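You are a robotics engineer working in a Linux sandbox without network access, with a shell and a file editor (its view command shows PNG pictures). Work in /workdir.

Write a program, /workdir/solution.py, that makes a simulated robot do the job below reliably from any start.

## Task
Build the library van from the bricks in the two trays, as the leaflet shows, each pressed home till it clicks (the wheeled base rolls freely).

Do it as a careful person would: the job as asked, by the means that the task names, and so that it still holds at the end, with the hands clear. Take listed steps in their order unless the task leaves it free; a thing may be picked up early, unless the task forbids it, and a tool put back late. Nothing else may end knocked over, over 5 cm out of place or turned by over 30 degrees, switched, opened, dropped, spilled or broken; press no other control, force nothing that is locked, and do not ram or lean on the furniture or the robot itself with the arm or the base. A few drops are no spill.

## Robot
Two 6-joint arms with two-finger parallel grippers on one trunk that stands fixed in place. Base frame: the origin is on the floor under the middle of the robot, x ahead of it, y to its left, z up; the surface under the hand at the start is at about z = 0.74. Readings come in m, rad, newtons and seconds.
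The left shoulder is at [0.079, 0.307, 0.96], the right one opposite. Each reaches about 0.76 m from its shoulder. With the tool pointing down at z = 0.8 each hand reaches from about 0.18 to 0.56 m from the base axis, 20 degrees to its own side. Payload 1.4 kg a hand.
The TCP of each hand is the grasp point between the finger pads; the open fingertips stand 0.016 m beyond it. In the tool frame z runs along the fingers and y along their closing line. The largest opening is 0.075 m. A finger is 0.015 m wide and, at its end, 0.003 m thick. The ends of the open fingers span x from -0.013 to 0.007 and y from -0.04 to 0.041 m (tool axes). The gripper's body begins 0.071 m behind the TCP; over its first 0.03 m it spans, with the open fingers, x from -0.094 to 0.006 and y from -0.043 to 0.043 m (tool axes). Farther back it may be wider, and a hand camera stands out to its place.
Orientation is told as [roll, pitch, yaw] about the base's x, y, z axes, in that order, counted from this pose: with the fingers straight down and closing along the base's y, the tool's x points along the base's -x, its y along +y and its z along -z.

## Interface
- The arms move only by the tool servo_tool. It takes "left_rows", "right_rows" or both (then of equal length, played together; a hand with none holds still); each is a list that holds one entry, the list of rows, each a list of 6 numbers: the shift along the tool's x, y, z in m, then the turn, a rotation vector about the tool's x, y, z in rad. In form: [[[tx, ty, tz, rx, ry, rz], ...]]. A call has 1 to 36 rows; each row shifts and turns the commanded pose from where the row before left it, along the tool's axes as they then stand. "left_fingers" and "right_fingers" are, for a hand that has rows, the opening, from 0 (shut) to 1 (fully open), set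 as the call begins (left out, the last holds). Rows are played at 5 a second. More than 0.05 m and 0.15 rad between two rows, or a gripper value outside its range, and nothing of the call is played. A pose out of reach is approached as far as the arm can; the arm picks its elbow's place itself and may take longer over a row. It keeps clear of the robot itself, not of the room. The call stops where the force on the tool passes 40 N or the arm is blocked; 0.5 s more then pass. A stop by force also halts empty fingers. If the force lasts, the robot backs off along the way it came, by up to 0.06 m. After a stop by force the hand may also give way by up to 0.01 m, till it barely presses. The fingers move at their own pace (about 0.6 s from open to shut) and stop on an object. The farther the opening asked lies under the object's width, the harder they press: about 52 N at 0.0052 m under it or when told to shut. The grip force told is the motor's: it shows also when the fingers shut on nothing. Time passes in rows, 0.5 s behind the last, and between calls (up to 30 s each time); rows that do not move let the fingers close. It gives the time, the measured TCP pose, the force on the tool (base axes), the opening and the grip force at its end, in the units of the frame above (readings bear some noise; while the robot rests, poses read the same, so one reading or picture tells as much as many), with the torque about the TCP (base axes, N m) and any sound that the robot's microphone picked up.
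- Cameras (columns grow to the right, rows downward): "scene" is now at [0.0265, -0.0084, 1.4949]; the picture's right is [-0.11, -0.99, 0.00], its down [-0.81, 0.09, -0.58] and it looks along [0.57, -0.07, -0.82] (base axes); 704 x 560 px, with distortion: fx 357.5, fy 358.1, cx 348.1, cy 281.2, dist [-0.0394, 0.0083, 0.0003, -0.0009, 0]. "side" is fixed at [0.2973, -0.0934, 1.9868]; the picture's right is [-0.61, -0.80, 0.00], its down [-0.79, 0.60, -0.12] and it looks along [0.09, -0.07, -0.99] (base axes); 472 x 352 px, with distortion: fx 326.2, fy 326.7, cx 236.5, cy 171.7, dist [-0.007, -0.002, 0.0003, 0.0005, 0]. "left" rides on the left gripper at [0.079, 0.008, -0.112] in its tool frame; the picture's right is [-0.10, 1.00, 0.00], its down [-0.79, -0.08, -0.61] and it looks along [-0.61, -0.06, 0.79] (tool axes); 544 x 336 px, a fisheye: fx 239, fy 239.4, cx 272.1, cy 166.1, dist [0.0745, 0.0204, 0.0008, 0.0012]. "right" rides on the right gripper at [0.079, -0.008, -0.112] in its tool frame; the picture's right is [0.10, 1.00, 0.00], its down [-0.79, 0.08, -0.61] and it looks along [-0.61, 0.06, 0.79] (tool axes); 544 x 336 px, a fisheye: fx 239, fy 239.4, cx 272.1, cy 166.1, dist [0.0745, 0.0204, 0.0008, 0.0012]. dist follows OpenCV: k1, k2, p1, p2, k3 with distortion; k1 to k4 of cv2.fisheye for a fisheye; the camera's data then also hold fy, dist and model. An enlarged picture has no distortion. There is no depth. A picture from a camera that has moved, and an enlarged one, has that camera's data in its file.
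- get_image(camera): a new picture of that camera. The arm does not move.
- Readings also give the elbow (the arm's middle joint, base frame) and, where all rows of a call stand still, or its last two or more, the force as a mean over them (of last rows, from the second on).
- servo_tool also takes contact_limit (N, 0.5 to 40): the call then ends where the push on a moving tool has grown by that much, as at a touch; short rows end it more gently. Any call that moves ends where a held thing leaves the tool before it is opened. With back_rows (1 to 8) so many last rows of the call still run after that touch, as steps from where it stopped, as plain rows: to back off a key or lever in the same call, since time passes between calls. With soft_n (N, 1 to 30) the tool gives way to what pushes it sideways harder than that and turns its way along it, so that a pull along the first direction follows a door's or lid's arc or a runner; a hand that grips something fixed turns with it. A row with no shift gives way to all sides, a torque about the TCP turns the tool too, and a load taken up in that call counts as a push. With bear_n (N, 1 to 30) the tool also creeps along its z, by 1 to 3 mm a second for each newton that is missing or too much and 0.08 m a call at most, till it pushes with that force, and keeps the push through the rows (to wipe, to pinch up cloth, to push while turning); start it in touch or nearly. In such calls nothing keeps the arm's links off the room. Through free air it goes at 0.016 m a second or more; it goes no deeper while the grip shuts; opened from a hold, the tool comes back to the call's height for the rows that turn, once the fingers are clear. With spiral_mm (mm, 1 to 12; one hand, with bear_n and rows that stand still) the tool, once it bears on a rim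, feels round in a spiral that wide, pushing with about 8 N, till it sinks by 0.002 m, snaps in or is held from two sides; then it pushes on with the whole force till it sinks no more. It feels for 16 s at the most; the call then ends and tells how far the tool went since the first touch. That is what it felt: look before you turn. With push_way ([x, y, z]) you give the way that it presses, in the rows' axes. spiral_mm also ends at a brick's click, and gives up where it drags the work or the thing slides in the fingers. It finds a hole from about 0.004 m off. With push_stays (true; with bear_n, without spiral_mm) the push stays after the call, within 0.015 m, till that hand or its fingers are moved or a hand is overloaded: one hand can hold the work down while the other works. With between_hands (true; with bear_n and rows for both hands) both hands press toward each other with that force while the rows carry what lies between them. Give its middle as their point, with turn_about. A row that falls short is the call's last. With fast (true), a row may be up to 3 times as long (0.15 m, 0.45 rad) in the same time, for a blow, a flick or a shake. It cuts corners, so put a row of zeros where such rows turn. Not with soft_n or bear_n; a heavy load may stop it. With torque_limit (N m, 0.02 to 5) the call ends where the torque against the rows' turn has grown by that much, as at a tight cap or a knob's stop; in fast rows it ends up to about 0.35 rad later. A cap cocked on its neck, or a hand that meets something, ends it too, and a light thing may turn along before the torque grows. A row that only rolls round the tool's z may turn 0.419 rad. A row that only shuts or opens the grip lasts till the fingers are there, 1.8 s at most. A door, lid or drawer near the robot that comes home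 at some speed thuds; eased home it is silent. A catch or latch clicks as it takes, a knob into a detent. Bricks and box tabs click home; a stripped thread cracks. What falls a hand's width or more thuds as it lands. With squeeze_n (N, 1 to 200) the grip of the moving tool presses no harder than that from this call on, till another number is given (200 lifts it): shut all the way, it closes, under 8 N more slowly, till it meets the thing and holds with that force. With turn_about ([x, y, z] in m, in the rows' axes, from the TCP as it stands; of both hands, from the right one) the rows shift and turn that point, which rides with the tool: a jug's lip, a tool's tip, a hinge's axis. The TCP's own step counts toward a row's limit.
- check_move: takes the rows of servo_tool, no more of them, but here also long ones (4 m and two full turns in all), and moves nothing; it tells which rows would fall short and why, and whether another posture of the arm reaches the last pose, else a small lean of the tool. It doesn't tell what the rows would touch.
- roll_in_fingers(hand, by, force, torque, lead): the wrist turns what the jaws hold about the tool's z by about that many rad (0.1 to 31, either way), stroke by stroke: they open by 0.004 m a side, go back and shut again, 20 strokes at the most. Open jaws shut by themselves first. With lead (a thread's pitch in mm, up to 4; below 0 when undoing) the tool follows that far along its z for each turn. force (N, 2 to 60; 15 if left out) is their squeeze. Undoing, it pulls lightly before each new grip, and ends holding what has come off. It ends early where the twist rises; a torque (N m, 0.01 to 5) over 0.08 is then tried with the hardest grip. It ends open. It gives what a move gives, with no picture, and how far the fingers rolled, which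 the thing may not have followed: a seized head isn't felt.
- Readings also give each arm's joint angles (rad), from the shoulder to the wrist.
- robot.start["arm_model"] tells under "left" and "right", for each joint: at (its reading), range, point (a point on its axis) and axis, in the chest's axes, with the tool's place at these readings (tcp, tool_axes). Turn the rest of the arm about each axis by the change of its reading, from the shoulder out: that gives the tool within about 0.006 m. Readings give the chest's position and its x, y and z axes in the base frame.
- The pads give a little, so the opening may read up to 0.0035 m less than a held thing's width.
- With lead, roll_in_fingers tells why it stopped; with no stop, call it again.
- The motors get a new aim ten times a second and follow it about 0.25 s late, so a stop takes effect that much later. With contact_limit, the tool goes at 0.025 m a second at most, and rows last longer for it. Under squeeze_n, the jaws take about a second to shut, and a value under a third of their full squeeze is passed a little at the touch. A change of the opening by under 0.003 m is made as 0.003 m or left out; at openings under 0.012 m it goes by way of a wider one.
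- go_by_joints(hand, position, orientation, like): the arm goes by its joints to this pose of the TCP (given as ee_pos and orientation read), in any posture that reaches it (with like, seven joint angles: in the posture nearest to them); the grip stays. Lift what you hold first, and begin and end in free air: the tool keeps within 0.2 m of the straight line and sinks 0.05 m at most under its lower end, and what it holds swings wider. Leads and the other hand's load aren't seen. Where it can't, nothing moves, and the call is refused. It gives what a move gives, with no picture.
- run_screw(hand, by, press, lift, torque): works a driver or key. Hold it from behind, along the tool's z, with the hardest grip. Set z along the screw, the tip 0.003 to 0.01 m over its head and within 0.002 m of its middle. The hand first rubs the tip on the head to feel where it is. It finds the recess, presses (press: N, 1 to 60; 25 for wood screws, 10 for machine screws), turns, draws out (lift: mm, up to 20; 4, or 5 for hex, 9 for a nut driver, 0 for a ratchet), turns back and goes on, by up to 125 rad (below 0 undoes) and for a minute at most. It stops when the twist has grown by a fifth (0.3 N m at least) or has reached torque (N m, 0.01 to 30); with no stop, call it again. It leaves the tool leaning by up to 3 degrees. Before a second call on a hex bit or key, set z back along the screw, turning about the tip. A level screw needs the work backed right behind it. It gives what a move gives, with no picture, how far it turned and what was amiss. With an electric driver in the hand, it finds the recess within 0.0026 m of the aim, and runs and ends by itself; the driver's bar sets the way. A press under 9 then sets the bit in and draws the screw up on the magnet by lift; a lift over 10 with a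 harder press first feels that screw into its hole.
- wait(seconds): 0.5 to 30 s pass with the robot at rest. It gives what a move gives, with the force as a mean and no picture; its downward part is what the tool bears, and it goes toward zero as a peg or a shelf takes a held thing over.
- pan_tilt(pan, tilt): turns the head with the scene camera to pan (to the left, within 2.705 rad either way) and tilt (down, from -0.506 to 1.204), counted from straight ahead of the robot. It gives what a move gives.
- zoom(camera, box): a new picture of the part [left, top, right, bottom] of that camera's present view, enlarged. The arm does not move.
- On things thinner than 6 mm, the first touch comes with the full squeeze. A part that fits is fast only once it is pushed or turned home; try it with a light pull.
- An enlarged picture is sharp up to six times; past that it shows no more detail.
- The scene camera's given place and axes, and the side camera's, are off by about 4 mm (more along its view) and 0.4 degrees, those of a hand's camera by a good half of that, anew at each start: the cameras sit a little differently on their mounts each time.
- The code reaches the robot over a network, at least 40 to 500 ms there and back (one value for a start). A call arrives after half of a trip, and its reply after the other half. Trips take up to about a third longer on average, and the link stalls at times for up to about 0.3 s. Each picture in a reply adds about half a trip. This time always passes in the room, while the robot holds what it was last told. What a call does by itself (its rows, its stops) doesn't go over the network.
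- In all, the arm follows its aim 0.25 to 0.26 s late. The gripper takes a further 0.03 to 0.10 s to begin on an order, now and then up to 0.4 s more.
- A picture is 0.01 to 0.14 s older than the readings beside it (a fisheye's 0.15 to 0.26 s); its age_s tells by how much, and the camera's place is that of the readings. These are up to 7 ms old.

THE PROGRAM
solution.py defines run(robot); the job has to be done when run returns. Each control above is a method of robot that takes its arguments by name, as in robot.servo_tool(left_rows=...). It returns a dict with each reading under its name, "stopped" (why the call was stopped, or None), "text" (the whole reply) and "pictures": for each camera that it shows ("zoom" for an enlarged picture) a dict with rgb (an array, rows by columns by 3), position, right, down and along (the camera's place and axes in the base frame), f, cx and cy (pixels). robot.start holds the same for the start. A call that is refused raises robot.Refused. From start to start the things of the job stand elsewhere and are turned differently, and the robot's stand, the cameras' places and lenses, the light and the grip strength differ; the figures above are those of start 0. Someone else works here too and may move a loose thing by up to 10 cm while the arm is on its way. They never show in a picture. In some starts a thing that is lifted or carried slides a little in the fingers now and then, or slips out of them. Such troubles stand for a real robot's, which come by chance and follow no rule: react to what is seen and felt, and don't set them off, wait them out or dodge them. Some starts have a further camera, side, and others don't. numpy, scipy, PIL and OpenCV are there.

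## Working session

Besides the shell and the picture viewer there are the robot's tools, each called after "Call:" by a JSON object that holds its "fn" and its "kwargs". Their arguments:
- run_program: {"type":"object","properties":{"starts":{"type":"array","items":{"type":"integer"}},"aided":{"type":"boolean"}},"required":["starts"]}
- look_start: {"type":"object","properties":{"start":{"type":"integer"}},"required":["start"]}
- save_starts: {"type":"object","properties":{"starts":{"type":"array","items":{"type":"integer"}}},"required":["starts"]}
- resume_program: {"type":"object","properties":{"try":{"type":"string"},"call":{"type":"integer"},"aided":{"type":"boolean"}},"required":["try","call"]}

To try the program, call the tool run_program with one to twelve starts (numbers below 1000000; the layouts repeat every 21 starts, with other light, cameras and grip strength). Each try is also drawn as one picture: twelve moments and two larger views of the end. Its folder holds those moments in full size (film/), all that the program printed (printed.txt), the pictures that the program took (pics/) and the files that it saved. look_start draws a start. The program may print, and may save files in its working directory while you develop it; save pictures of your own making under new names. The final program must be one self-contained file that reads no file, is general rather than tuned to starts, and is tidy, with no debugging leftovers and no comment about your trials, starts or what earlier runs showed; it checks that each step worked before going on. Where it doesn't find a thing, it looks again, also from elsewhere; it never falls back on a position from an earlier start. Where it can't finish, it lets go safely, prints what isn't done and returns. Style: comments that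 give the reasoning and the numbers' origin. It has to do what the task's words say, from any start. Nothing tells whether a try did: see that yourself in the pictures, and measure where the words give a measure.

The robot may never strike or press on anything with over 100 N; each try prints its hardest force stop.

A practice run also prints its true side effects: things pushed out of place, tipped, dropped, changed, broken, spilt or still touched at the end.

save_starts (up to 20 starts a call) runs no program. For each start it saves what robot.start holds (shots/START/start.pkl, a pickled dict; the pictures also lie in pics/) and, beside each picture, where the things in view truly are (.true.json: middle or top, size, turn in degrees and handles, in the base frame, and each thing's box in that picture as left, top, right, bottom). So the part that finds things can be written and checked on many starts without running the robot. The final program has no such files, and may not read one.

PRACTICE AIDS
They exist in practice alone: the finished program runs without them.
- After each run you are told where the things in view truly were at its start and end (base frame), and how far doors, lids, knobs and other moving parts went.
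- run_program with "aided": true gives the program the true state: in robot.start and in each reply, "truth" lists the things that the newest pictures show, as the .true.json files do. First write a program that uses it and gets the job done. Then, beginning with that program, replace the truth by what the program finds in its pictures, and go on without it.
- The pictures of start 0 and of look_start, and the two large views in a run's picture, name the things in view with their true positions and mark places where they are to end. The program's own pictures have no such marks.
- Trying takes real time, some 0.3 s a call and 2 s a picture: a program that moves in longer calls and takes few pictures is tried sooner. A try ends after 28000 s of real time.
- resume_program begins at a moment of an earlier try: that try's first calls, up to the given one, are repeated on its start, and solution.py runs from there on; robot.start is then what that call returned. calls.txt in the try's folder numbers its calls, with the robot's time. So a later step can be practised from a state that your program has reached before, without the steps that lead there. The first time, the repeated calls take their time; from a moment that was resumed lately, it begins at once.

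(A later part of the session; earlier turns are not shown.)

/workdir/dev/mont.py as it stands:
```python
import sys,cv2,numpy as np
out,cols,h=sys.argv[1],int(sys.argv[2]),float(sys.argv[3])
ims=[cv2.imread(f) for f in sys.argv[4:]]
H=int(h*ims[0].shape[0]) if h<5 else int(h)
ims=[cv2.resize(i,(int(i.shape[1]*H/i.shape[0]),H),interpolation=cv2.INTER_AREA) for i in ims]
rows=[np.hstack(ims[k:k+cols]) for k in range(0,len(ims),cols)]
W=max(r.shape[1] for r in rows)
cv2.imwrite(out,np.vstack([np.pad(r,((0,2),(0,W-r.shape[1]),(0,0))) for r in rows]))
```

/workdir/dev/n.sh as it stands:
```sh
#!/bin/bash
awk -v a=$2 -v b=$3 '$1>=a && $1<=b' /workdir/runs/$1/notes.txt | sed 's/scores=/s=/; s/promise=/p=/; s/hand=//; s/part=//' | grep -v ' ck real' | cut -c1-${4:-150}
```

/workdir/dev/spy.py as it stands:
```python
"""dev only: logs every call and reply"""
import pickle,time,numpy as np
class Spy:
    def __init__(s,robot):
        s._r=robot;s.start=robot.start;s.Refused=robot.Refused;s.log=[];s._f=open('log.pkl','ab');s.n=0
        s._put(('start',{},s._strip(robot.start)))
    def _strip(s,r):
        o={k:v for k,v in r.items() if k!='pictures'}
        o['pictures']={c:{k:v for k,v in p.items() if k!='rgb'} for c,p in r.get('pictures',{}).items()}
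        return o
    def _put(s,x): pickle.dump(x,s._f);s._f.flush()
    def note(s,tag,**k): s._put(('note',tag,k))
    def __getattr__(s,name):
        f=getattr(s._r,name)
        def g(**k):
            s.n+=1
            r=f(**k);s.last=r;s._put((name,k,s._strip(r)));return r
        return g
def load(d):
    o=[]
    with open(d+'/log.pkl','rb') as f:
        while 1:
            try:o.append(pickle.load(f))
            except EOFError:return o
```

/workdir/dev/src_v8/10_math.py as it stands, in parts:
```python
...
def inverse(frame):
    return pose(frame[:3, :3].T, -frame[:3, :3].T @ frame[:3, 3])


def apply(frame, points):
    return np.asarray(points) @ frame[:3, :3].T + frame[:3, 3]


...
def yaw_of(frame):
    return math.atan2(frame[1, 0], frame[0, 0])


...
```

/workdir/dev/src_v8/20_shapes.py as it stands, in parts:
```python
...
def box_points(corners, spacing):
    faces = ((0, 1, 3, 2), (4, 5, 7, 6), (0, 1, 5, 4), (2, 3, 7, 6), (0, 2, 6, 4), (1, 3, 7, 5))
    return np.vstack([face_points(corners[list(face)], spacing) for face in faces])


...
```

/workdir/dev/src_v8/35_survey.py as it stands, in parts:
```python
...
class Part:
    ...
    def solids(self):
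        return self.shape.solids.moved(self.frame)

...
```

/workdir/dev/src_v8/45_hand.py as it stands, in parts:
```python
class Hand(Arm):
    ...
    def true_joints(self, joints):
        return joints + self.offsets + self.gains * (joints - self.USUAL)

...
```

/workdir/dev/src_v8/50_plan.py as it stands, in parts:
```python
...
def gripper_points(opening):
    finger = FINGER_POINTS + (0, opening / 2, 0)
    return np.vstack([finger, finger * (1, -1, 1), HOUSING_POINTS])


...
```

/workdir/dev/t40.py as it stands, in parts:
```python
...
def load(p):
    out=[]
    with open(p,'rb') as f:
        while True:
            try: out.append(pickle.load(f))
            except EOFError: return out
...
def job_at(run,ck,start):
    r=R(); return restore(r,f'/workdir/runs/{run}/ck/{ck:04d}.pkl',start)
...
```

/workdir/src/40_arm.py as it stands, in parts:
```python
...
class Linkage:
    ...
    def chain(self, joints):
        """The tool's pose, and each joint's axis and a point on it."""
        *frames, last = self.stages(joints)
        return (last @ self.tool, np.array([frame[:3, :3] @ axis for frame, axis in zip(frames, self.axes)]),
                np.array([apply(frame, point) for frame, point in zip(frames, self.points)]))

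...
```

```bash
cd /workdir && bash dev/n.sh 043_start143 604 690 170 | grep -v travel;  ls runs/043_start143/fits | awk '$1>"0604"' | tr '\n' ' '; cat src/35_survey.py | sed -n 1,400p
```

```text
604   shut miss=[2.4 0.5 -0.4 0.6 -0.0 0.4] force=[-1.9 0.4 1.3] opening=0.0147
606 hold score=0.467 miss=[0.0 -0.0 -0.1 0.0 0.7 0.2] opening=0.0145 hold=[-6.9 -0.0 25.7 -178.5 -0.0 -23.5]
606 PUT right green brick 1x2 at=[290.0 -60.0 740.0 0.0 0.0 135.0]
607 INJECT green brick 1x2 at=[0.284 -0.261 0.832]
609 TROUBLE what=the green brick 1x2 is not in the fingers
621 SURVEY missing=[] lying=['green brick 1x2']
621 PICK left green brick 1x2 cost=1.33 reach=0.616
623 locate left green brick 1x2 score=0.11 miss=[4.2 -18.7 7.3 -0.1 -4.5 1.6]
624 locate left green brick 1x2 score=0.141 miss=[-5.5 36.4 9.6 0.0 -6.6 0.3]
624 TROUBLE what=the green brick 1x2 is not where it was
636 SURVEY missing=[] lying=['green brick 1x2']
636 PICK left green brick 1x2 cost=1.33 reach=0.616
638 locate left green brick 1x2 score=0.14 miss=[-4.1 12.7 -4.8 0.2 4.8 -1.3]
639 locate left green brick 1x2 score=0.255 miss=[2.3 -32.4 -13.3 -0.1 4.4 1.3]
639 TROUBLE what=the green brick 1x2 has to be taken in another way
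639 TROUBLE what=no hand can take the green brick 1x2
651 SURVEY missing=[] lying=['green brick 1x2']
651 PICK left green brick 1x2 cost=1.33 reach=0.616
653 locate left green brick 1x2 score=0.167 miss=[-2.6 10.8 8.2 -0.3 -4.2 0.1]
654 locate left green brick 1x2 score=0.342 miss=[-5.1 45.8 14.6 -179.8 -3.6 -6.6]
654 TROUBLE what=the green brick 1x2 lies otherwise than was thought
654 TROUBLE what=no hand can take the green brick 1x2
666 SURVEY missing=[] lying=['green brick 1x2']
666 PICK left green brick 1x2 cost=1.33 reach=0.616
668 locate left green brick 1x2 score=0.174 miss=[2.6 -12.0 6.6 -0.3 4.9 0.5]
669 locate left green brick 1x2 score=0.249 miss=[3.8 -19.3 12.7 0.1 5.1 2.0]
669 TROUBLE what=the green brick 1x2 is not where it was
681 SURVEY missing=[] lying=['green brick 1x2']
681 PICK left green brick 1x2 cost=1.33 reach=0.616
683 locate left green brick 1x2 score=0.168 miss=[3.0 -12.4 6.5 -0.0 5.0 1.5]
684 locate left green brick 1x2 score=0.203 miss=[3.9 -19.2 13.7 0.0 5.7 0.7]
684 TROUBLE what=the green brick 1x2 is not where it was
0606.jpg 0621.jpg 0623.jpg 0624.jpg 0636.jpg 0638.jpg 0639.jpg 0651.jpg 0653.jpg 0654.jpg 0666.jpg 0668.jpg 0669.jpg 0681.jpg 0683.jpg 0684.jpg 
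# ---------------------------------------------------------------------------
# Finding the things on the table with the scene camera
# ---------------------------------------------------------------------------

TABLE = 0.74                        # height of the table, as the task gives it
TRAY_FLOOR, TRAY_RIM_TOP, TRAY_RIM = 6 * MM, 13 * MM, 6 * MM

# Range of hue (degrees) of each plastic with the table as grey, and its least saturation.
HUES = {"red": (-20, 13, 0.5), "orange": (13, 32, 0.5), "yellow": (32, 60, 0.5), "green": (85, 157, 0.3),
        "teal": (157, 197, 0.35), "blue": (197, 243, 0.4), "purple": (243, 300, 0.3)}
WOOD_SATURATION = 0.7   # the trays' rims have the hue of the warm ones, but stay under this


def lens_pixels(data, local):
    """Where points, in the camera's axes, fall in its plain (distorted) picture."""
    local = np.asarray(local, float)
    off_axis = np.hypot(local[..., 0], local[..., 1]) + 1e-9
    if data["model"] == "fisheye":
        radius, terms = np.arctan2(off_axis, local[..., 2]), data["dist"]
    else:
        radius, terms = off_axis / local[..., 2], data["dist"][:2]
    radius = radius * (1 + sum(k * radius ** (2 * i + 2) for i, k in enumerate(terms)))
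    return local[..., :2] * (radius / off_axis)[..., None] * (data["f"], data["fy"]) + (data["cx"], data["cy"])


def stitch(tiles, points):
    """Enlarged pictures of one camera at rest, blended into one picture that just holds these points."""
    f = float(np.median([tile["f"] for tile in tiles]))
    corners = np.array([(-tile["cx"] / tile["f"], -tile["cy"] / tile["f"]) for tile in tiles]) * f
    local = apply(inverse(camera_pose(tiles[0])), points)
    pixels = f * local[:, :2] / local[:, 2:]
    origin, size = pixels.min(0), tuple(int(n) for n in np.ptp(pixels, axis=0))
    total, weight = np.zeros(size[::-1] + (3,), np.float32), np.zeros(size[::-1], np.float32)
    for tile, corner in zip(tiles, corners):
        place = np.c_[np.eye(2) * f / tile["f"], corner - origin]
        inward = [np.minimum(np.arange(n), np.arange(n)[::-1]) for n in tile["rgb"].shape[:2]]
        share = cv2.warpAffine(np.minimum.outer(*inward).astype(np.float32), place, size)
        total += share[..., None] * cv2.warpAffine(tile["rgb"].astype(np.float32), place, size,
                                                   flags=cv2.INTER_CUBIC, borderMode=cv2.BORDER_REPLICATE)
        weight += share
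    rgb = (total / (weight[..., None] + 1e-6)).clip(0, 255).astype(np.uint8)
    return dict(tiles[0], rgb=rgb, f=f, cx=-origin[0], cy=-origin[1])


def disc(diameter):
    return cv2.getStructuringElement(cv2.MORPH_ELLIPSE, (int(diameter) | 1,) * 2)


def morph(mask, operation, diameter):
    return cv2.morphologyEx(mask.astype(np.uint8), operation, disc(diameter)) > 0


def table_grey(colours):
    """The table's colour among colours from the table and the trays: their less red half."""
    colours = colours.reshape(-1, 3)
    redness = colours[:, 0] / (colours.sum(1) + 1)
    return np.median(colours[redness <= np.median(redness)], 0)


def hue_saturation_value(image, grey):
    return cv2.split(cv2.cvtColor(image / np.float32(grey), cv2.COLOR_RGB2HSV))


def hue_gap(hue, other):
    return np.abs((hue - other + 180) % 360 - 180)


def colour_mask(colour, hue, saturation, value, lenient=False):
    """Where a picture has that colour; if lenient, also in shade, under glare or with the tray mirrored in it."""
    if colour == "white":
        return (value > 0.4) & (saturation < 0.35) if lenient else (value > 0.6) & (saturation < 0.28)
    low, high, least = HUES[colour]
    return ((hue_gap(hue, (low + high) / 2) < (high - low) / 2 + 5 * lenient)
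            & (saturation > least * (0.6 if lenient else 1)) & (value > 0.2))


class Furniture:
    """The table's front edge, the trays and the leaflet, from a plain scene picture."""

    STEP = 2 * MM

    def __init__(self, data):
        xs, ys = np.arange(0.14, 0.92, self.STEP), np.arange(-0.85, 0.85, self.STEP)
        self.origin = np.array([xs[0], ys[0]])
        x, y = np.meshgrid(xs, ys, indexing="ij")

        def from_above(height):
            local = apply(inverse(camera_pose(data)), np.dstack([x, y, np.full_like(x, height)]))
            return cv2.remap(cv2.GaussianBlur(data["rgb"].astype(np.float32), (0, 0), 0.7),
                             lens_pixels(data, local).astype(np.float32), None, cv2.INTER_LINEAR)

        view = from_above(TABLE)
        grey = table_grey(view[(x > 0.32) & (x < 0.66) & (np.abs(y) < 0.45)])
        hue, saturation, value = hue_saturation_value(view, grey)
        # The floor and the table's edge band are wood: walk from the robot until the wood ends.
        wood = (saturation > 0.25) | (value < 0.5)
        self.front = float(xs[np.argmax(wood[:, np.abs(ys) < 0.3].mean(1) < 0.35)])

        # The table's sides are the two edges, about 1.2 m apart, that run all the way back from there.
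        step = np.abs(np.roll(view, 2, 1) - np.roll(view, -2, 1)).max(2)[(xs > self.front + 0.01) & (xs < 0.8)]
        lines = np.sqrt(np.percentile(step, 30, axis=0)) * (np.abs(ys) < 0.83)
        pairs = np.add.outer(lines, lines) * (np.abs(ys - ys[:, None] - 1.2) < 0.03)
        self.sides = ys[list(np.unravel_index(pairs.argmax(), pairs.shape))]

        # The leaflet is the one wide thing behind the parts that is brighter than the table.
        paper = morph((value > 1.08 * np.median(value[(x > 0.6) & (np.abs(y) < 0.4) & (x < 0.7)]))
                      & (x > 0.6) & (np.abs(y) < 0.42) & (saturation < 0.25) & (hue_gap(hue, 350) > 25),
                      cv2.MORPH_CLOSE, 5)
        self.leaflet = self.near_edge(paper, value)

        hue, saturation, value = hue_saturation_value(from_above(TABLE + TRAY_RIM_TOP), grey)
        tray = ((hue_gap(hue, 350) < 25) & (saturation > 0.08) | (hue_gap(hue, 30) < 20) & (saturation > 0.25))
        tray = morph(tray & self.on_table(x, y, 0.01) & (x > self.front + 0.02), cv2.MORPH_CLOSE, 3)
        self.trays = [self.rectangle_in(tray & (side * y > -0.05)) for side in (1, -1)]
        self.trays = [tray for tray in self.trays if tray is not None]
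        self.rims = Solids([hull for tray in self.trays for hull in self.rims_of(*tray)])
        self.solids = self.rims
        if self.leaflet is not None:
            self.solids += Solids([[(x + back, y, TABLE + z) for x, y in self.leaflet
                                    for back, z in ((0, -0.02), (0.05, 0.3), (0.15, 0.3), (0.15, -0.02))]])

    def largest(self, mask, narrowest):
        """Outline points (base frame) of the largest patch, without holes and narrow outgrowths."""
        filled = np.zeros(mask.shape, np.uint8)
        cv2.drawContours(filled, cv2.findContours(mask.astype(np.uint8), cv2.RETR_EXTERNAL,
                                                  cv2.CHAIN_APPROX_NONE)[0], -1, 1, -1)
        outlines = cv2.findContours(morph(filled, cv2.MORPH_OPEN, narrowest / self.STEP).astype(np.uint8),
                                    cv2.RETR_EXTERNAL, cv2.CHAIN_APPROX_NONE)[0]
        if not outlines:
            return None
        return max(outlines, key=cv2.contourArea)[:, 0, ::-1] * self.STEP + self.origin

    def near_edge(self, mask, value):
        """The two ends of the leaflet's foot: a line through the mask's near side, as far as an edge runs there."""
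        outline = self.largest(mask, 0.05)
        if outline is None:
            return None
        ys = np.linspace(outline[:, 1].min() + 0.06, outline[:, 1].max() - 0.06, 15)
        xs = np.array([outline[np.abs(outline[:, 1] - y) < 2 * self.STEP, 0].min() for y in ys])
        slope = np.median((xs[7:] - xs[:-7]) / (ys[7:] - ys[:-7]))
        crossing, middle = np.median(xs - slope * ys), ys.mean()
        ys = middle + np.arange(-0.36, 0.36, self.STEP)
        cells = np.rint((np.c_[crossing + slope * ys, ys] - self.origin) / self.STEP).astype(int)
        across = value[np.clip(cells[:, :1] + np.arange(-5, 6), 0, len(value) - 1), cells[:, 1:]]
        edge = morph(np.ptp(across, axis=1)[None] > 0.06, cv2.MORPH_CLOSE, 7)[0] | (np.abs(ys - middle) < 0.07)
        run = np.cumsum(~edge)
        ends = ys[run == run[len(ys) // 2]][[0, -1]]
        return np.c_[crossing + slope * ends, ends]

    def rectangle_in(self, mask):
        """Pose and half sizes of a tray. Medians of its sides ignore bricks that touch it."""
        outline = self.largest(mask, 0.06)
        if outline is None:
            return None
        middle = (outline.min(0) + outline.max(0)) / 2

        def sides(yaw):
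            local = (outline - middle) @ turn((0, 0, yaw))[:2, :2]
            axis = np.abs(local / np.abs(local).max(0)).argmax(1)
            groups = [local[(axis == a) & (sign * local[:, a] > 0), a] for a in (0, 1) for sign in (-1, 1)]
            places = np.array([np.median(group) for group in groups])
            return sum(np.minimum(np.abs(g - p), 4 * MM).sum() for g, p in zip(groups, places)), places

        yaw = min(np.arange(-45, 45, 0.5) * DEG, key=lambda yaw: sides(yaw)[0])
        places = sides(yaw)[1].reshape(2, 2)
        return flat(*middle, TABLE, yaw) @ shift(*places.mean(1)), np.ptp(places, axis=1) / 2 + self.STEP / 2

    @staticmethod
    def rims_of(frame, half):
        x, y = half
        rims = (((-x, -y), (TRAY_RIM - x, y)), ((x - TRAY_RIM, -y), (x, y)),
                ((-x, -y), (x, TRAY_RIM - y)), ((-x, y - TRAY_RIM), (x, y)))
        return [apply(frame, box_corners((*low, -0.02), (*high, TRAY_RIM_TOP))) for low, high in rims]

    def level(self, point):
        """Height of what lies under this point: the table or a tray's floor."""
        inside = any((np.abs(apply(inverse(frame), np.r_[point[:2], TABLE])[:2]) < half).all()
                     for frame, half in self.trays)
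        return TABLE + inside * TRAY_FLOOR

    def on_table(self, x, y, margin):
        return (x > self.front + margin) & (x < 0.8) & (y > self.sides[0] + margin) & (y < self.sides[1] - margin)

    def work_space(self):
        """Corners of the space over the table in which the parts lie."""
        return box_corners((self.front - 0.02, self.sides[0] - 0.02, TABLE), (0.76, self.sides[1] + 0.02, TABLE + 0.05))

    def on_leaflet(self, x, y):
        """Mask of the points of the table that lie behind the leaflet's foot."""
        if self.leaflet is None:
            return np.zeros(np.shape(x), bool)
        (x0, y0), (x1, y1) = self.leaflet
        return (x > np.interp(y, (y0, y1), (x0, x1)) - 6 * MM) & (y > y0 - 0.01) & (y < y1 + 0.01)

    def settled(self, shape, frame):
        return shape.settled(self.level(apply(frame, shape.middle)), frame)


def silhouette(picture, solids, grow=0):
    """Mask of the picture that these bodies cover."""
    mask = np.zeros(picture.rgb.shape[:2], np.uint8)
    for hull in solids.hulls:
        outline = cv2.convexHull(np.rint(picture.project(hull)[0].clip(-2e4, 2e4)).astype(np.int32))
        cv2.fillConvexPoly(mask, outline, 1)
        if grow:
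            cv2.polylines(mask, [outline], True, 1, 2 * grow)
    return mask > 0


class Part:
    """A loose thing as last seen."""

    def __init__(self, colour, kind, frame=np.eye(4), shape=None):
        self.colour, self.kind, self.frame, self.shape = colour, kind, frame, shape or SHAPES[kind]
        self.evidence = 0.0     # how clearly the picture in which it was found showed it
        self.seen_as = None     # what ties a hand's sightings of it together

    def __str__(self):
        return f"{self.colour} {self.kind}"

    @property
    def middle(self):
        return apply(self.frame, self.shape.middle)

    @property
    def solids(self):
        return self.shape.solids.moved(self.frame)

    @property
    def rest(self):
        return self.shape.rest_at(self.frame)

    @property
    def bottom(self):
        return apply(self.frame, self.shape.corners)[:, 2].min()

    @property
    def perched(self):
        """Whether it lies on the van."""
        return self.bottom > TABLE + DECK_BOTTOM

    def overlaps(self, other):
        inner = box_points(self.shape.middle + (self.shape.box.hulls[0] - self.shape.middle) * 0.75, 5 * MM)
        space = other.shape.bodies if other.kind == "base" else other.shape.box     # with a window's opening
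        return space.distance(apply(inverse(other.frame) @ self.frame, inner)).min() < -MM

    def on_each_side(self):
        return [Part(self.colour, self.kind, rest, self.shape) for rest in self.shape.rests]


def distinct_yaws(model):
    """The yaws that differ to the eye, as closely as the part's size needs."""
    span = 360 // len(symmetries(model.kind)) if model.shape is SHAPES[model.kind] else 360
    if abs(model.frame[2, 2]) < 0.9:    # half a turn gives what lying on the opposite side would
        span = max(span, 180)
    size = max(model.shape.high - model.shape.low)
    return np.arange(0, span, 15 if size < 0.025 else 9 if size < 0.05 else 6 if size < 0.1 else 4) * DEG


def matches_near(picture, mask, models, pixel, reach, level, screens=None):
    """Parts like these models (which give a kind and how it lies) around a pixel of their colour's mask.

    level gives the height of what lies under a point.
    """
    near = picture.on_level(pixel, TABLE + 0.015)
    hidden = False if screens is None else silhouette(picture, screens)
    for model in models:
        shape = model.shape
        lying = shape.set_on(level(near), model.frame)
        middle = apply(lying, shape.middle)
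        spot = picture.on_level(pixel, middle[2])
        guesses = [flat(*spot, yaw) @ shift(*-middle) @ lying for yaw in distinct_yaws(model)]
        for _, guess in search(picture, shape, guesses, reach, cell=1.3 * MM)[:3]:
            guess = shape.set_on(level(apply(guess, shape.middle)), guess)
            fit = refine(picture, shape, guess, lying_spread(0.01, *picture.level_spread, 0.2), 2.5 * MM, screens)
            part = Part(model.colour, model.kind, fit.frame, shape)
            inside = silhouette(picture, part.solids)
            if fit.count and inside.any():
                part.evidence = evidence_of(fit, (mask | hidden)[inside].mean(), model.colour in HUES)
                yield part


def best_set(candidates, wanted):
    """Of these candidates, those with most evidence that neither overlap nor are more than is wanted."""
    distinct = []
    for part in sorted(candidates, key=lambda part: -part.evidence):
        if not any(other.kind == part.kind and np.linalg.norm(other.middle - part.middle) < 5 * MM
                   for other in distinct):
            distinct.append(part)

    def best(rest, wanted):
        rest = [part for part in rest if part.kind in wanted]
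        if not rest:
            return []
        first, still_wanted = rest[0], list(wanted)
        still_wanted.remove(first.kind)
        apart = [part for part in rest[1:] if not clashes[id(first), id(part)]]
        return max([first] + best(apart, still_wanted), best(rest[1:], wanted),
                   key=lambda parts: sum(part.evidence for part in parts))

    distinct = distinct[:18]
    clashes = {(id(a), id(b)): a.overlaps(b) or b.overlaps(a) for a, b in itertools.combinations(distinct, 2)}
    return best(distinct, wanted)


class Overview:
    """A view of the table with about 1.5 pixels to the millimetre, sorted by colours.

    known: the parts that are not looked for. credible: a further test of each candidate.
    """

    def __init__(self, picture, furniture, known=(), credible=lambda part: True):
        self.picture, self.furniture, self.known, self.credible = picture, furniture, list(known), credible
        corners = np.float32([(0, 0), (1, 0), (1, 1), (0, 1)] * picture.size)
        to_table = cv2.getPerspectiveTransform(corners, np.float32(picture.on_level(corners, TABLE)[:, :2]))
        x, y = cv2.split(cv2.perspectiveTransform(
            np.dstack(np.meshgrid(*(np.arange(n, dtype=np.float32) for n in picture.size))), to_table))
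        self.open = furniture.on_table(x, y, -0.004) & ~furniture.on_leaflet(x, y)
        grey = table_grey(picture.smooth[self.open & (x > 0.32) & (x < 0.66) & (np.abs(y) < 0.45)][::50])
        for part in known:
            self.open &= ~silhouette(picture, part.solids, grow=6)
        _, saturation, value = tones = hue_saturation_value(picture.smooth, grey)
        # Seeds are where a part surely is, and colours all that may belong to it.
        self.colours = {colour: colour_mask(colour, *tones, lenient=colour in HUES) for colour in (*HUES, "white")}
        self.seeds = {colour: colour_mask(colour, *tones) for colour in HUES}
        black = (value < 0.33) & ~np.any(list(self.seeds.values()), 0)
        wood = silhouette(picture, furniture.rims, grow=6) | (x < furniture.front + 6 * MM)
        for colour in ("red", "orange", "yellow"):
            self.seeds[colour] &= ~wood | (saturation > WOOD_SATURATION)
        # White parts hardly differ from the table in colour, but they are full of edges.
        coloured = black | (saturation > 0.28)
        steep = cv2.magnitude(*picture.slopes).mean(2) > 1.3 * picture.faint
        edgy = morph(steep & self.open & ~morph(coloured, cv2.MORPH_DILATE, 9), cv2.MORPH_CLOSE, 19)
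        self.seeds.update(white=morph(edgy, cv2.MORPH_OPEN, 9),
                          black=morph(morph(black, cv2.MORPH_CLOSE, 9), cv2.MORPH_OPEN, 11))
        self.colours["black"] = coloured | edgy     # the base gets built on

    def candidates(self, models):
        """All that looks like one of these models, which are of one colour."""
        picture, colour, found = self.picture, models[0].colour, []
        rest = morph(self.seeds[colour] & self.open, cv2.MORPH_OPEN, 3)
        for _ in range(30):
            # The thickest patch that is left comes first.
            density = cv2.blur(rest.astype(np.float32), (41, 41))
            pixel = np.array(cv2.minMaxLoc(cv2.blur(density, (21, 21)))[3])
            scale = picture.scale_at(picture.on_level(pixel, TABLE))
            if density.max() * 41 ** 2 < 110 * (MM * scale) ** 2:
                break
            reach = 0.07 if colour == "black" else 0.03
            half = int((reach + max(max(model.shape.high - model.shape.low) for model in models) * 0.7) * scale)
            corner = np.maximum(pixel - half, 0)
            cut = np.s_[corner[1]:pixel[1] + half, corner[0]:pixel[0] + half]
            detail = picture.cut_out(cut)
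            parts = [part for part in matches_near(detail, self.colours[colour][cut], models,
                                                   pixel - corner, reach, self.furniture.level)
                     if part.evidence > 5 and self.credible(part) and self.furniture.on_table(*part.middle[:2], 0)
                     and not self.furniture.on_leaflet(*part.middle[:2]) and not any(map(part.overlaps, self.known))]
            found += parts
            before = rest[cut].sum()
            for part in sorted(parts, key=lambda part: -part.evidence)[:1]:
                rest[cut] &= ~silhouette(detail, part.solids, grow=5)
            if before - rest[cut].sum() < 100:
                rest = cv2.circle(rest.astype(np.uint8), tuple(map(int, pixel)), 32, 0, -1) > 0
        return found

    def find(self, wanted):
        """The wanted parts (models, one for each), as far as they are found. They get masked out."""
        parts = []
        for colour in sorted({model.colour for model in wanted}, key=lambda colour: colour == "white"):
            kinds = [model.kind for model in wanted if model.colour == colour]
            for sides in (np.s_[:1], np.s_[1:]):    # what does not stand upright may have fallen over
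                models = {model.kind: model for model in wanted if model.colour == colour and model.kind in kinds}
                models = [lying for model in models.values() for lying in model.on_each_side()[sides]]
                for part in best_set(self.candidates(models), kinds) if models else ():
                    self.open &= ~silhouette(self.picture, part.solids)
                    self.known.append(part)
                    parts.append(part)
                    kinds.remove(part.kind)
        return parts
```

```bash
cd /workdir && python dev/mont.py /tmp/m.png 3 330 runs/043_start137/fits/{1331,1333,1335}.jpg runs/043_start143/fits/{0621,0624,0654}.jpg
```

```text
(no output)
```

View /tmp/m.png

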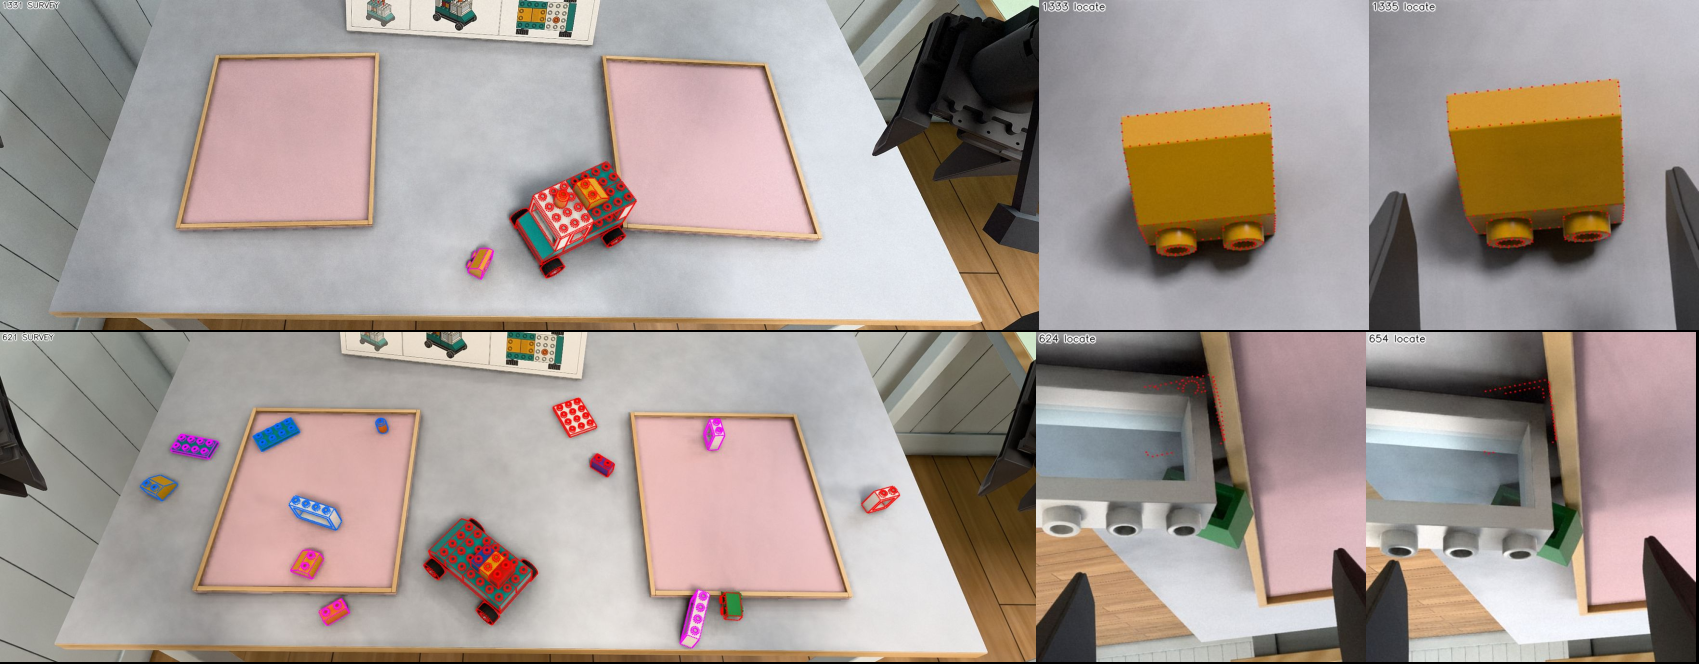

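```bash
cd /workdir && cat src/25_gripper.py; sed -n '/^class Obstacles/,/^def \|^class G/p' src/50_plan.py; sed -n '/^def rolling_grips/,$p' src/50_plan.py; sed -n 1,25p dev/t40.py; ls runs/043_start137/ck | tail -7
```

```text
# ---------------------------------------------------------------------------
# The gripper, in the tool's axes
# ---------------------------------------------------------------------------

FULL_OPENING = 0.075
NOTHING_HELD = 8 * MM       # half the width of the narrowest part
FINGERTIP = 16 * MM
# Sections of a finger in mm: distance behind its tip, thickness, and how far it
# reaches along -x. It ends at x = 6 on the camera's side. Measured with the
# other hand's camera.
FINGER = np.array([(0, 3, 7), (15, 5.5, 21), (28, 10, 33), (55, 26, 58), (87, 26, 88)]) * MM
FINGER_FRONT = 6 * MM
HOUSING = [box_corners((-0.094, -0.052, -0.10), (0.008, 0.052, -0.071)),
           box_corners((-0.078, -0.034, -0.20), (-0.01, 0.034, -0.10)),
           box_corners((-0.01, -0.014, -0.128), (0.07, 0.014, -0.112)),     # the camera's stalk
           box_corners((0.066, -0.026, -0.138), (0.104, 0.026, -0.102))]    # the camera


def finger_sections(opening, side):
    """Four corners for each section: inner front, outer front, outer back, inner back."""
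    return np.array([[(x, side * (opening / 2 + y), FINGERTIP - behind)
                      for x, y in ((FINGER_FRONT, 0), (FINGER_FRONT, thick), (-back, thick), (-back, 0))]
                     for behind, thick, back in FINGER])


def make_fingers(opening):
    hulls, edges = [], []
    for side in (-1, 1):
        sections = finger_sections(opening, side)
        hulls += [np.vstack(pair) for pair in zip(sections, sections[1:])]
        edges += [line(a[corner], b[corner]) for a, b in zip(sections[:2], sections[1:]) for corner in (1, 3)]
        edges += [line(sections[0, 0], sections[0, corner]) for corner in (1, 3)]
    return Shape(hulls, edges)
class Obstacles:
    """What the gripper must not touch, apart from the level it stands over."""

    def __init__(self, solids):
        self.solids = solids
        self.lows = np.array([hull.min(0) for hull in solids.hulls]).reshape(-1, 3)
        self.highs = np.array([hull.max(0) for hull in solids.hulls]).reshape(-1, 3)

    def distance(self, points, far=0.03):
        """Each point's distance from the nearest obstacle, up to `far`."""
        nearest = np.full(len(points), far)
        for index in np.flatnonzero(((self.lows < points.max(0) + far) & (self.highs > points.min(0) - far)).all(1)):
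            planes = self.solids.planes[index]
            nearest = np.minimum(nearest, (planes[:, :3] @ points.T + planes[:, 3:]).max(0))
        return nearest

    def room(self, tool, opening, level=TABLE):
        """The gripper's clearance. Its far end counts as nearer: a slight tilt moves that most."""
        local = gripper_points(opening)
        points = apply(tool, local)
        allowance = np.clip(-local[:, 2], 0, 0.08) * 0.05
        above = np.where(local[:, 2] < 0, points[:, 2] - level, np.inf)
        return float((np.minimum(self.distance(points), above) - allowance).min())


def pointing(yaw, tilt=0.0, lean=0.0):
def rolling_grips(part):
    """The steeply tilted grips from which the tool, tilting the other way, brings the part's top upward."""
    grips = grips_for(part.kind, part.rest, (45, 40, 50, 35, -35, -40, -45), (0,), (0,))
    return [grip for grip in grips if rolled(part, grip, 90)[2, 2] > part.frame[2, 2] + 0.5]


def rolled(part, grip, angle):
    """The part's pose once the tool has swung that far (degrees) about its closing line, past the upright."""
    tool = part.frame @ grip.tool
    return tool @ spin(y=-np.sign(tool[2, 0]) * angle * DEG) @ inverse(grip.tool)
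import sys; sys.path.insert(0,'/workdir/dev')
from lib import *
import lib,pickle,types
def load(p):
    out=[]
    with open(p,'rb') as f:
        while True:
            try: out.append(pickle.load(f))
            except EOFError: return out
class R: pass
def job_at(run,ck,start):
    r=R(); return restore(r,f'/workdir/runs/{run}/ck/{ck:04d}.pkl',start)
if __name__=='__main__':
    job=job_at('035_start144',360,144)
    k=[k for k in load('/workdir/runs/040_start144/keep.pkl') if k['tag']=='SEEK'][0]
    job.van.frame=k['keep'][3]
    part=[p for p in job.parts if str(p)=='yellow brick 1x2'][0]; part.frame=k['frames'][0]
    print(lib._ts(inverse(job.van.frame)@part.frame), part.rest, part.bottom, np.degrees(np.arccos(part.frame[2,2])))
    obs=job.obstacles(part)
    ways=job.some_ways(part,obs); print(len(ways))
    pl,c=job.free_places(part,obs,job.site[None,:3,3]); print(len(pl))
    for g in grips_for(part.kind,part.rest)[:16]:
        t=part.frame@g.tool
        print(round(g.cost,2),g.width,t[:3,2],ease(job.builder,t[None]),job.opening_for(t,g.width,obs))
1259.pkl
1275.pkl
1303.pkl
1319.pkl
1336.pkl
1355.pkl
1374.pkl
```

```bash
cd /workdir && cat > dev/t50.py <<'E'
from t40 import *
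job=job_at('043_start137',1355,137)
h=job.hands[0]; T=h.tool
np.set_printoptions(precision=3,suppress=True)
print(T,h.joints,h.opening)
print('van',job.van.frame[:3,3],np.degrees(yaw_of(job.van.frame)))
pts=np.vstack([box_points(hh,0.004) if len(hh)==8 else hh for hh in job.van.solids.hulls])
loc=apply(inverse(T),pts)
g=gripper_points(h.opening)
from scipy.spatial import cKDTree
d,i=cKDTree(g).query(loc)
for k in np.argsort(d)[:60:6]: print(d[k].round(4),loc[k],pts[k])
tool,axes,points=h.link.chain(h.true_joints(h.joints)); print(points)
print('lowest gripper',apply(T,g)[:,2].min(), g[apply(T,g)[:,2].argmin()])
w=apply(T,g); m=g[:,2]<-0.02; print(w[m][:,2].min(), g[m][w[m][:,2].argmin()])
print([ (str(p),p.frame[:3,3]) for p in job.parts])
import spy
L=spy.load('/workdir/runs/043_start137')
for c in (1314,1315,1316,1317,1335,1336,1354,1355):
    r=L[c-1]
    print(c,[ (k,v) for k,v in (r[2] if isinstance(r,tuple) else r.get('reply',r)).items() if k in('left_contact_force','left_torque')])
E
cd dev && python t50.py
```

```text
[[-0.315 -0.888 -0.334  0.318]
 [-0.628  0.459 -0.628 -0.047]
 [ 0.711  0.012 -0.703  0.774]
 [ 0.     0.     0.     1.   ]] [0.596 0.884 1.834 0.306 0.771 1.782] 0.0449
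van [ 0.361 -0.18   0.739] 116.47393168647973
0.0442 [ 0.021 -0.061  0.037] [ 0.353 -0.112  0.762]
0.0444 [ 0.03  -0.059  0.032] [ 0.35  -0.114  0.772]
0.0447 [ 0.026 -0.057  0.041] [ 0.346 -0.116  0.762]
0.045 [ 0.017 -0.066  0.032] [ 0.361 -0.108  0.762]
0.0455 [ 0.028 -0.054  0.044] [ 0.343 -0.117  0.762]
0.0468 [ 0.037 -0.052  0.039] [ 0.339 -0.119  0.772]
0.048 [ 0.022 -0.066  0.037] [ 0.357 -0.115  0.762]
0.0482 [ 0.025 -0.062  0.04 ] [ 0.352 -0.117  0.762]
0.0482 [ 0.026 -0.061  0.042] [ 0.35  -0.118  0.762]
0.0484 [ 0.02  -0.068  0.035] [ 0.36  -0.113  0.762]
[[0.06  0.3   0.919]
 [0.077 0.289 0.96 ]
 [0.248 0.174 1.124]
 [0.372 0.091 0.921]
 [0.409 0.066 0.85 ]
 [0.364 0.065 0.822]]
lowest gripper 0.7560270452299864 [-0.094 -0.052 -0.071]
0.7560270452299864 [-0.094 -0.052 -0.071]
[('black base', array([ 0.361, -0.18 ,  0.739])), ('yellow slope 2x2', array([ 0.307, -0.068,  0.756]))]
1314 [('left_contact_force', [0.2, 0.5, -0.2]), ('left_torque', [-0.05, 0.0, 0.03])]
1315 []
1316 [('left_contact_force', [-1.1, 4.0, 5.7]), ('left_torque', [0.76, -0.79, 0.52])]
1317 [('left_contact_force', [-1.0, 4.6, 8.6]), ('left_torque', [1.02, -0.45, 0.18])]
1335 [('left_contact_force', [-0.9, 0.8, -1.1]), ('left_torque', [-0.04, -0.02, 0.01])]
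1336 []
1354 [('left_contact_force', [-1.7, 0.8, 0.4]), ('left_torque', [-0.08, -0.03, -0.02])]
1355 []
```

```bash
cd /workdir && cp -r src dev/src_v9 && cat dev/ed.py && cat dev/t43.py && cat dev/go.py dev/gox.py && sed -n '/^def restore/,/^def [a-z]*(/p' dev/lib.py | head -50
```

```text
def sub(p,*pairs):
    p='/workdir/src/'+p;s=open(p).read()
    for a,b in zip(pairs[::2],pairs[1::2]):
        assert s.count(a)==1,(p,a,s.count(a))
        s=s.replace(a,b)
    open(p,'w').write(s)
def between(p,start,end,new):
    p='/workdir/src/'+p;s=open(p).read()
    assert s.count(start)==1,(p,start,s.count(start))
    i=s.index(start);j=len(s) if end is None else s.index(end,i+1)
    open(p,'w').write(s[:i]+new+s[j:])
import sys; sys.path.insert(0,'/workdir/dev')
from t40 import *
import time
def sets(run):
    K=[k for k in load(f'/workdir/runs/{run}/keep.pkl') if k['tag']=='VIEW']
    for i in range(0,len(K)-2,3):
        views=[]
        for k in K[i:i+3]:
            rgb,f,c,vf,mounted,tool,opening,missing=k['keep']
            views.append((Picture(dict(rgb=rgb,f=f,cx=c[0],cy=c[1]),k['camera']),vf,make_fingers(opening).solids.moved(tool)))
        yield k['n'],views,mounted,missing
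def seek(job,views,part):
    van=job.van
    levels = np.unique(van.shape.studs[:, 2].round(4)) + van.frame[2, 3] + TOUCH / 2
    def scores(place):
        return [refine(picture, part.shape, frame @ place, [2 * MM] * 3 + [0.03] * 3, 2 * MM, fingers).score
                   * job.has_colour(picture, part, frame @ place, fingers) for picture, frame, fingers in views]
    places = [(inverse(frame) @ match.frame,i,round(match.evidence))
              for (picture, frame, fingers), u, level in itertools.product(views, (-3, 0, 3), levels)
              for i,match in enumerate(job.matches_in(picture, part, apply(frame, (u * PITCH, 0, 0)), level, fingers)[:8])]
    R=sorted([(scores(p[0]),p) for p in places],key=lambda r:-min(r[0]))
    for s,p in R[:4]: print('    ',np.array(s),lib._ts(p[0]),p[1:])
if __name__=='__main__':
    job=job_at('035_start144',360,144)
    for j,(n,views,mounted,missing) in enumerate(sets(sys.argv[1])):
        job.van.shape=SHAPES['base']
        for i in mounted: s=lib._SLOTS[i]; job.van.shape=job.van.shape.joined(SHAPES[s.kind],s.frame)
        job.van.frame=views[-1][1]
        for name in missing+[tuple(a.split(',')) for a in sys.argv[2:]]*(j<2):
            t=time.time();print(n,name);seek(job,views,Part(*name));print('  time',round(time.time()-t))
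import sys
# usage: go.py stop_after [try call start]
stop=sys.argv[1]
body="Job(robot)" if len(sys.argv)<3 else f"restore(robot,'/workdir/runs/{sys.argv[2]}/ck/{int(sys.argv[3]):04d}.pkl',{sys.argv[2].split('start')[1]})"
open('/workdir/solution.py','w').write(f'''import os;os.environ["OMP_NUM_THREADS"]=os.environ["OPENBLAS_NUM_THREADS"]="1"
import sys; sys.path.insert(0,'/workdir/dev')
from lib import *
from spy import Spy
def run(robot):
    cv2.setNumThreads(1)
    robot=Spy(robot);SPY[0]=robot;STOP_AFTER[0]={stop}
    try: {body}.work()
    except Enough: pass
''')
import sys
# usage: gox.py module try call
m,t,c=sys.argv[1:4]
open('/workdir/solution.py','w').write(f'''import os;os.environ["OMP_NUM_THREADS"]=os.environ["OPENBLAS_NUM_THREADS"]="1"
import sys; sys.path.insert(0,'/workdir/dev')
from lib import *
from spy import Spy
import {m}
def run(robot):
    cv2.setNumThreads(1)
    robot=Spy(robot);SPY[0]=robot
    {m}.go(restore(robot,'/workdir/runs/{t}/ck/{int(c):04d}.pkl',{t.split('start')[1]}))
''')
def restore(robot,path,start):
    S=_pk.load(open(path,'rb'));robot.start=_pk.load(open(f'/workdir/shots/{start%21}/start.pkl','rb'))
    job=Job(robot);job.parts=S['parts'];job.van=job.parts[S['van']];job.furniture=S['furniture'];job.mounted=[_SLOTS[i] for i in S['mounted']];job.site=S['site']
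    for h,d,i in zip(job.hands,S['hands'],S['held']): d.pop('link',0);h.__dict__.update(d);h.held=None if i is None else job.parts[i]
    for p in job.parts: p.shape=SHAPES[p.kind]
    for s in job.mounted: job.van.shape=job.van.shape.joined(SHAPES[s.kind],s.frame)
    job.builder=None if S['builder'] is None else job.hands[S['builder']];job.__dict__.update(S['rest']);robot.n=S['n']
    if 'checked' not in S['rest']: job.sounds=[];job.checked=len(job.mounted)
    for h in job.hands: h.sounds=job.sounds
    return job
```

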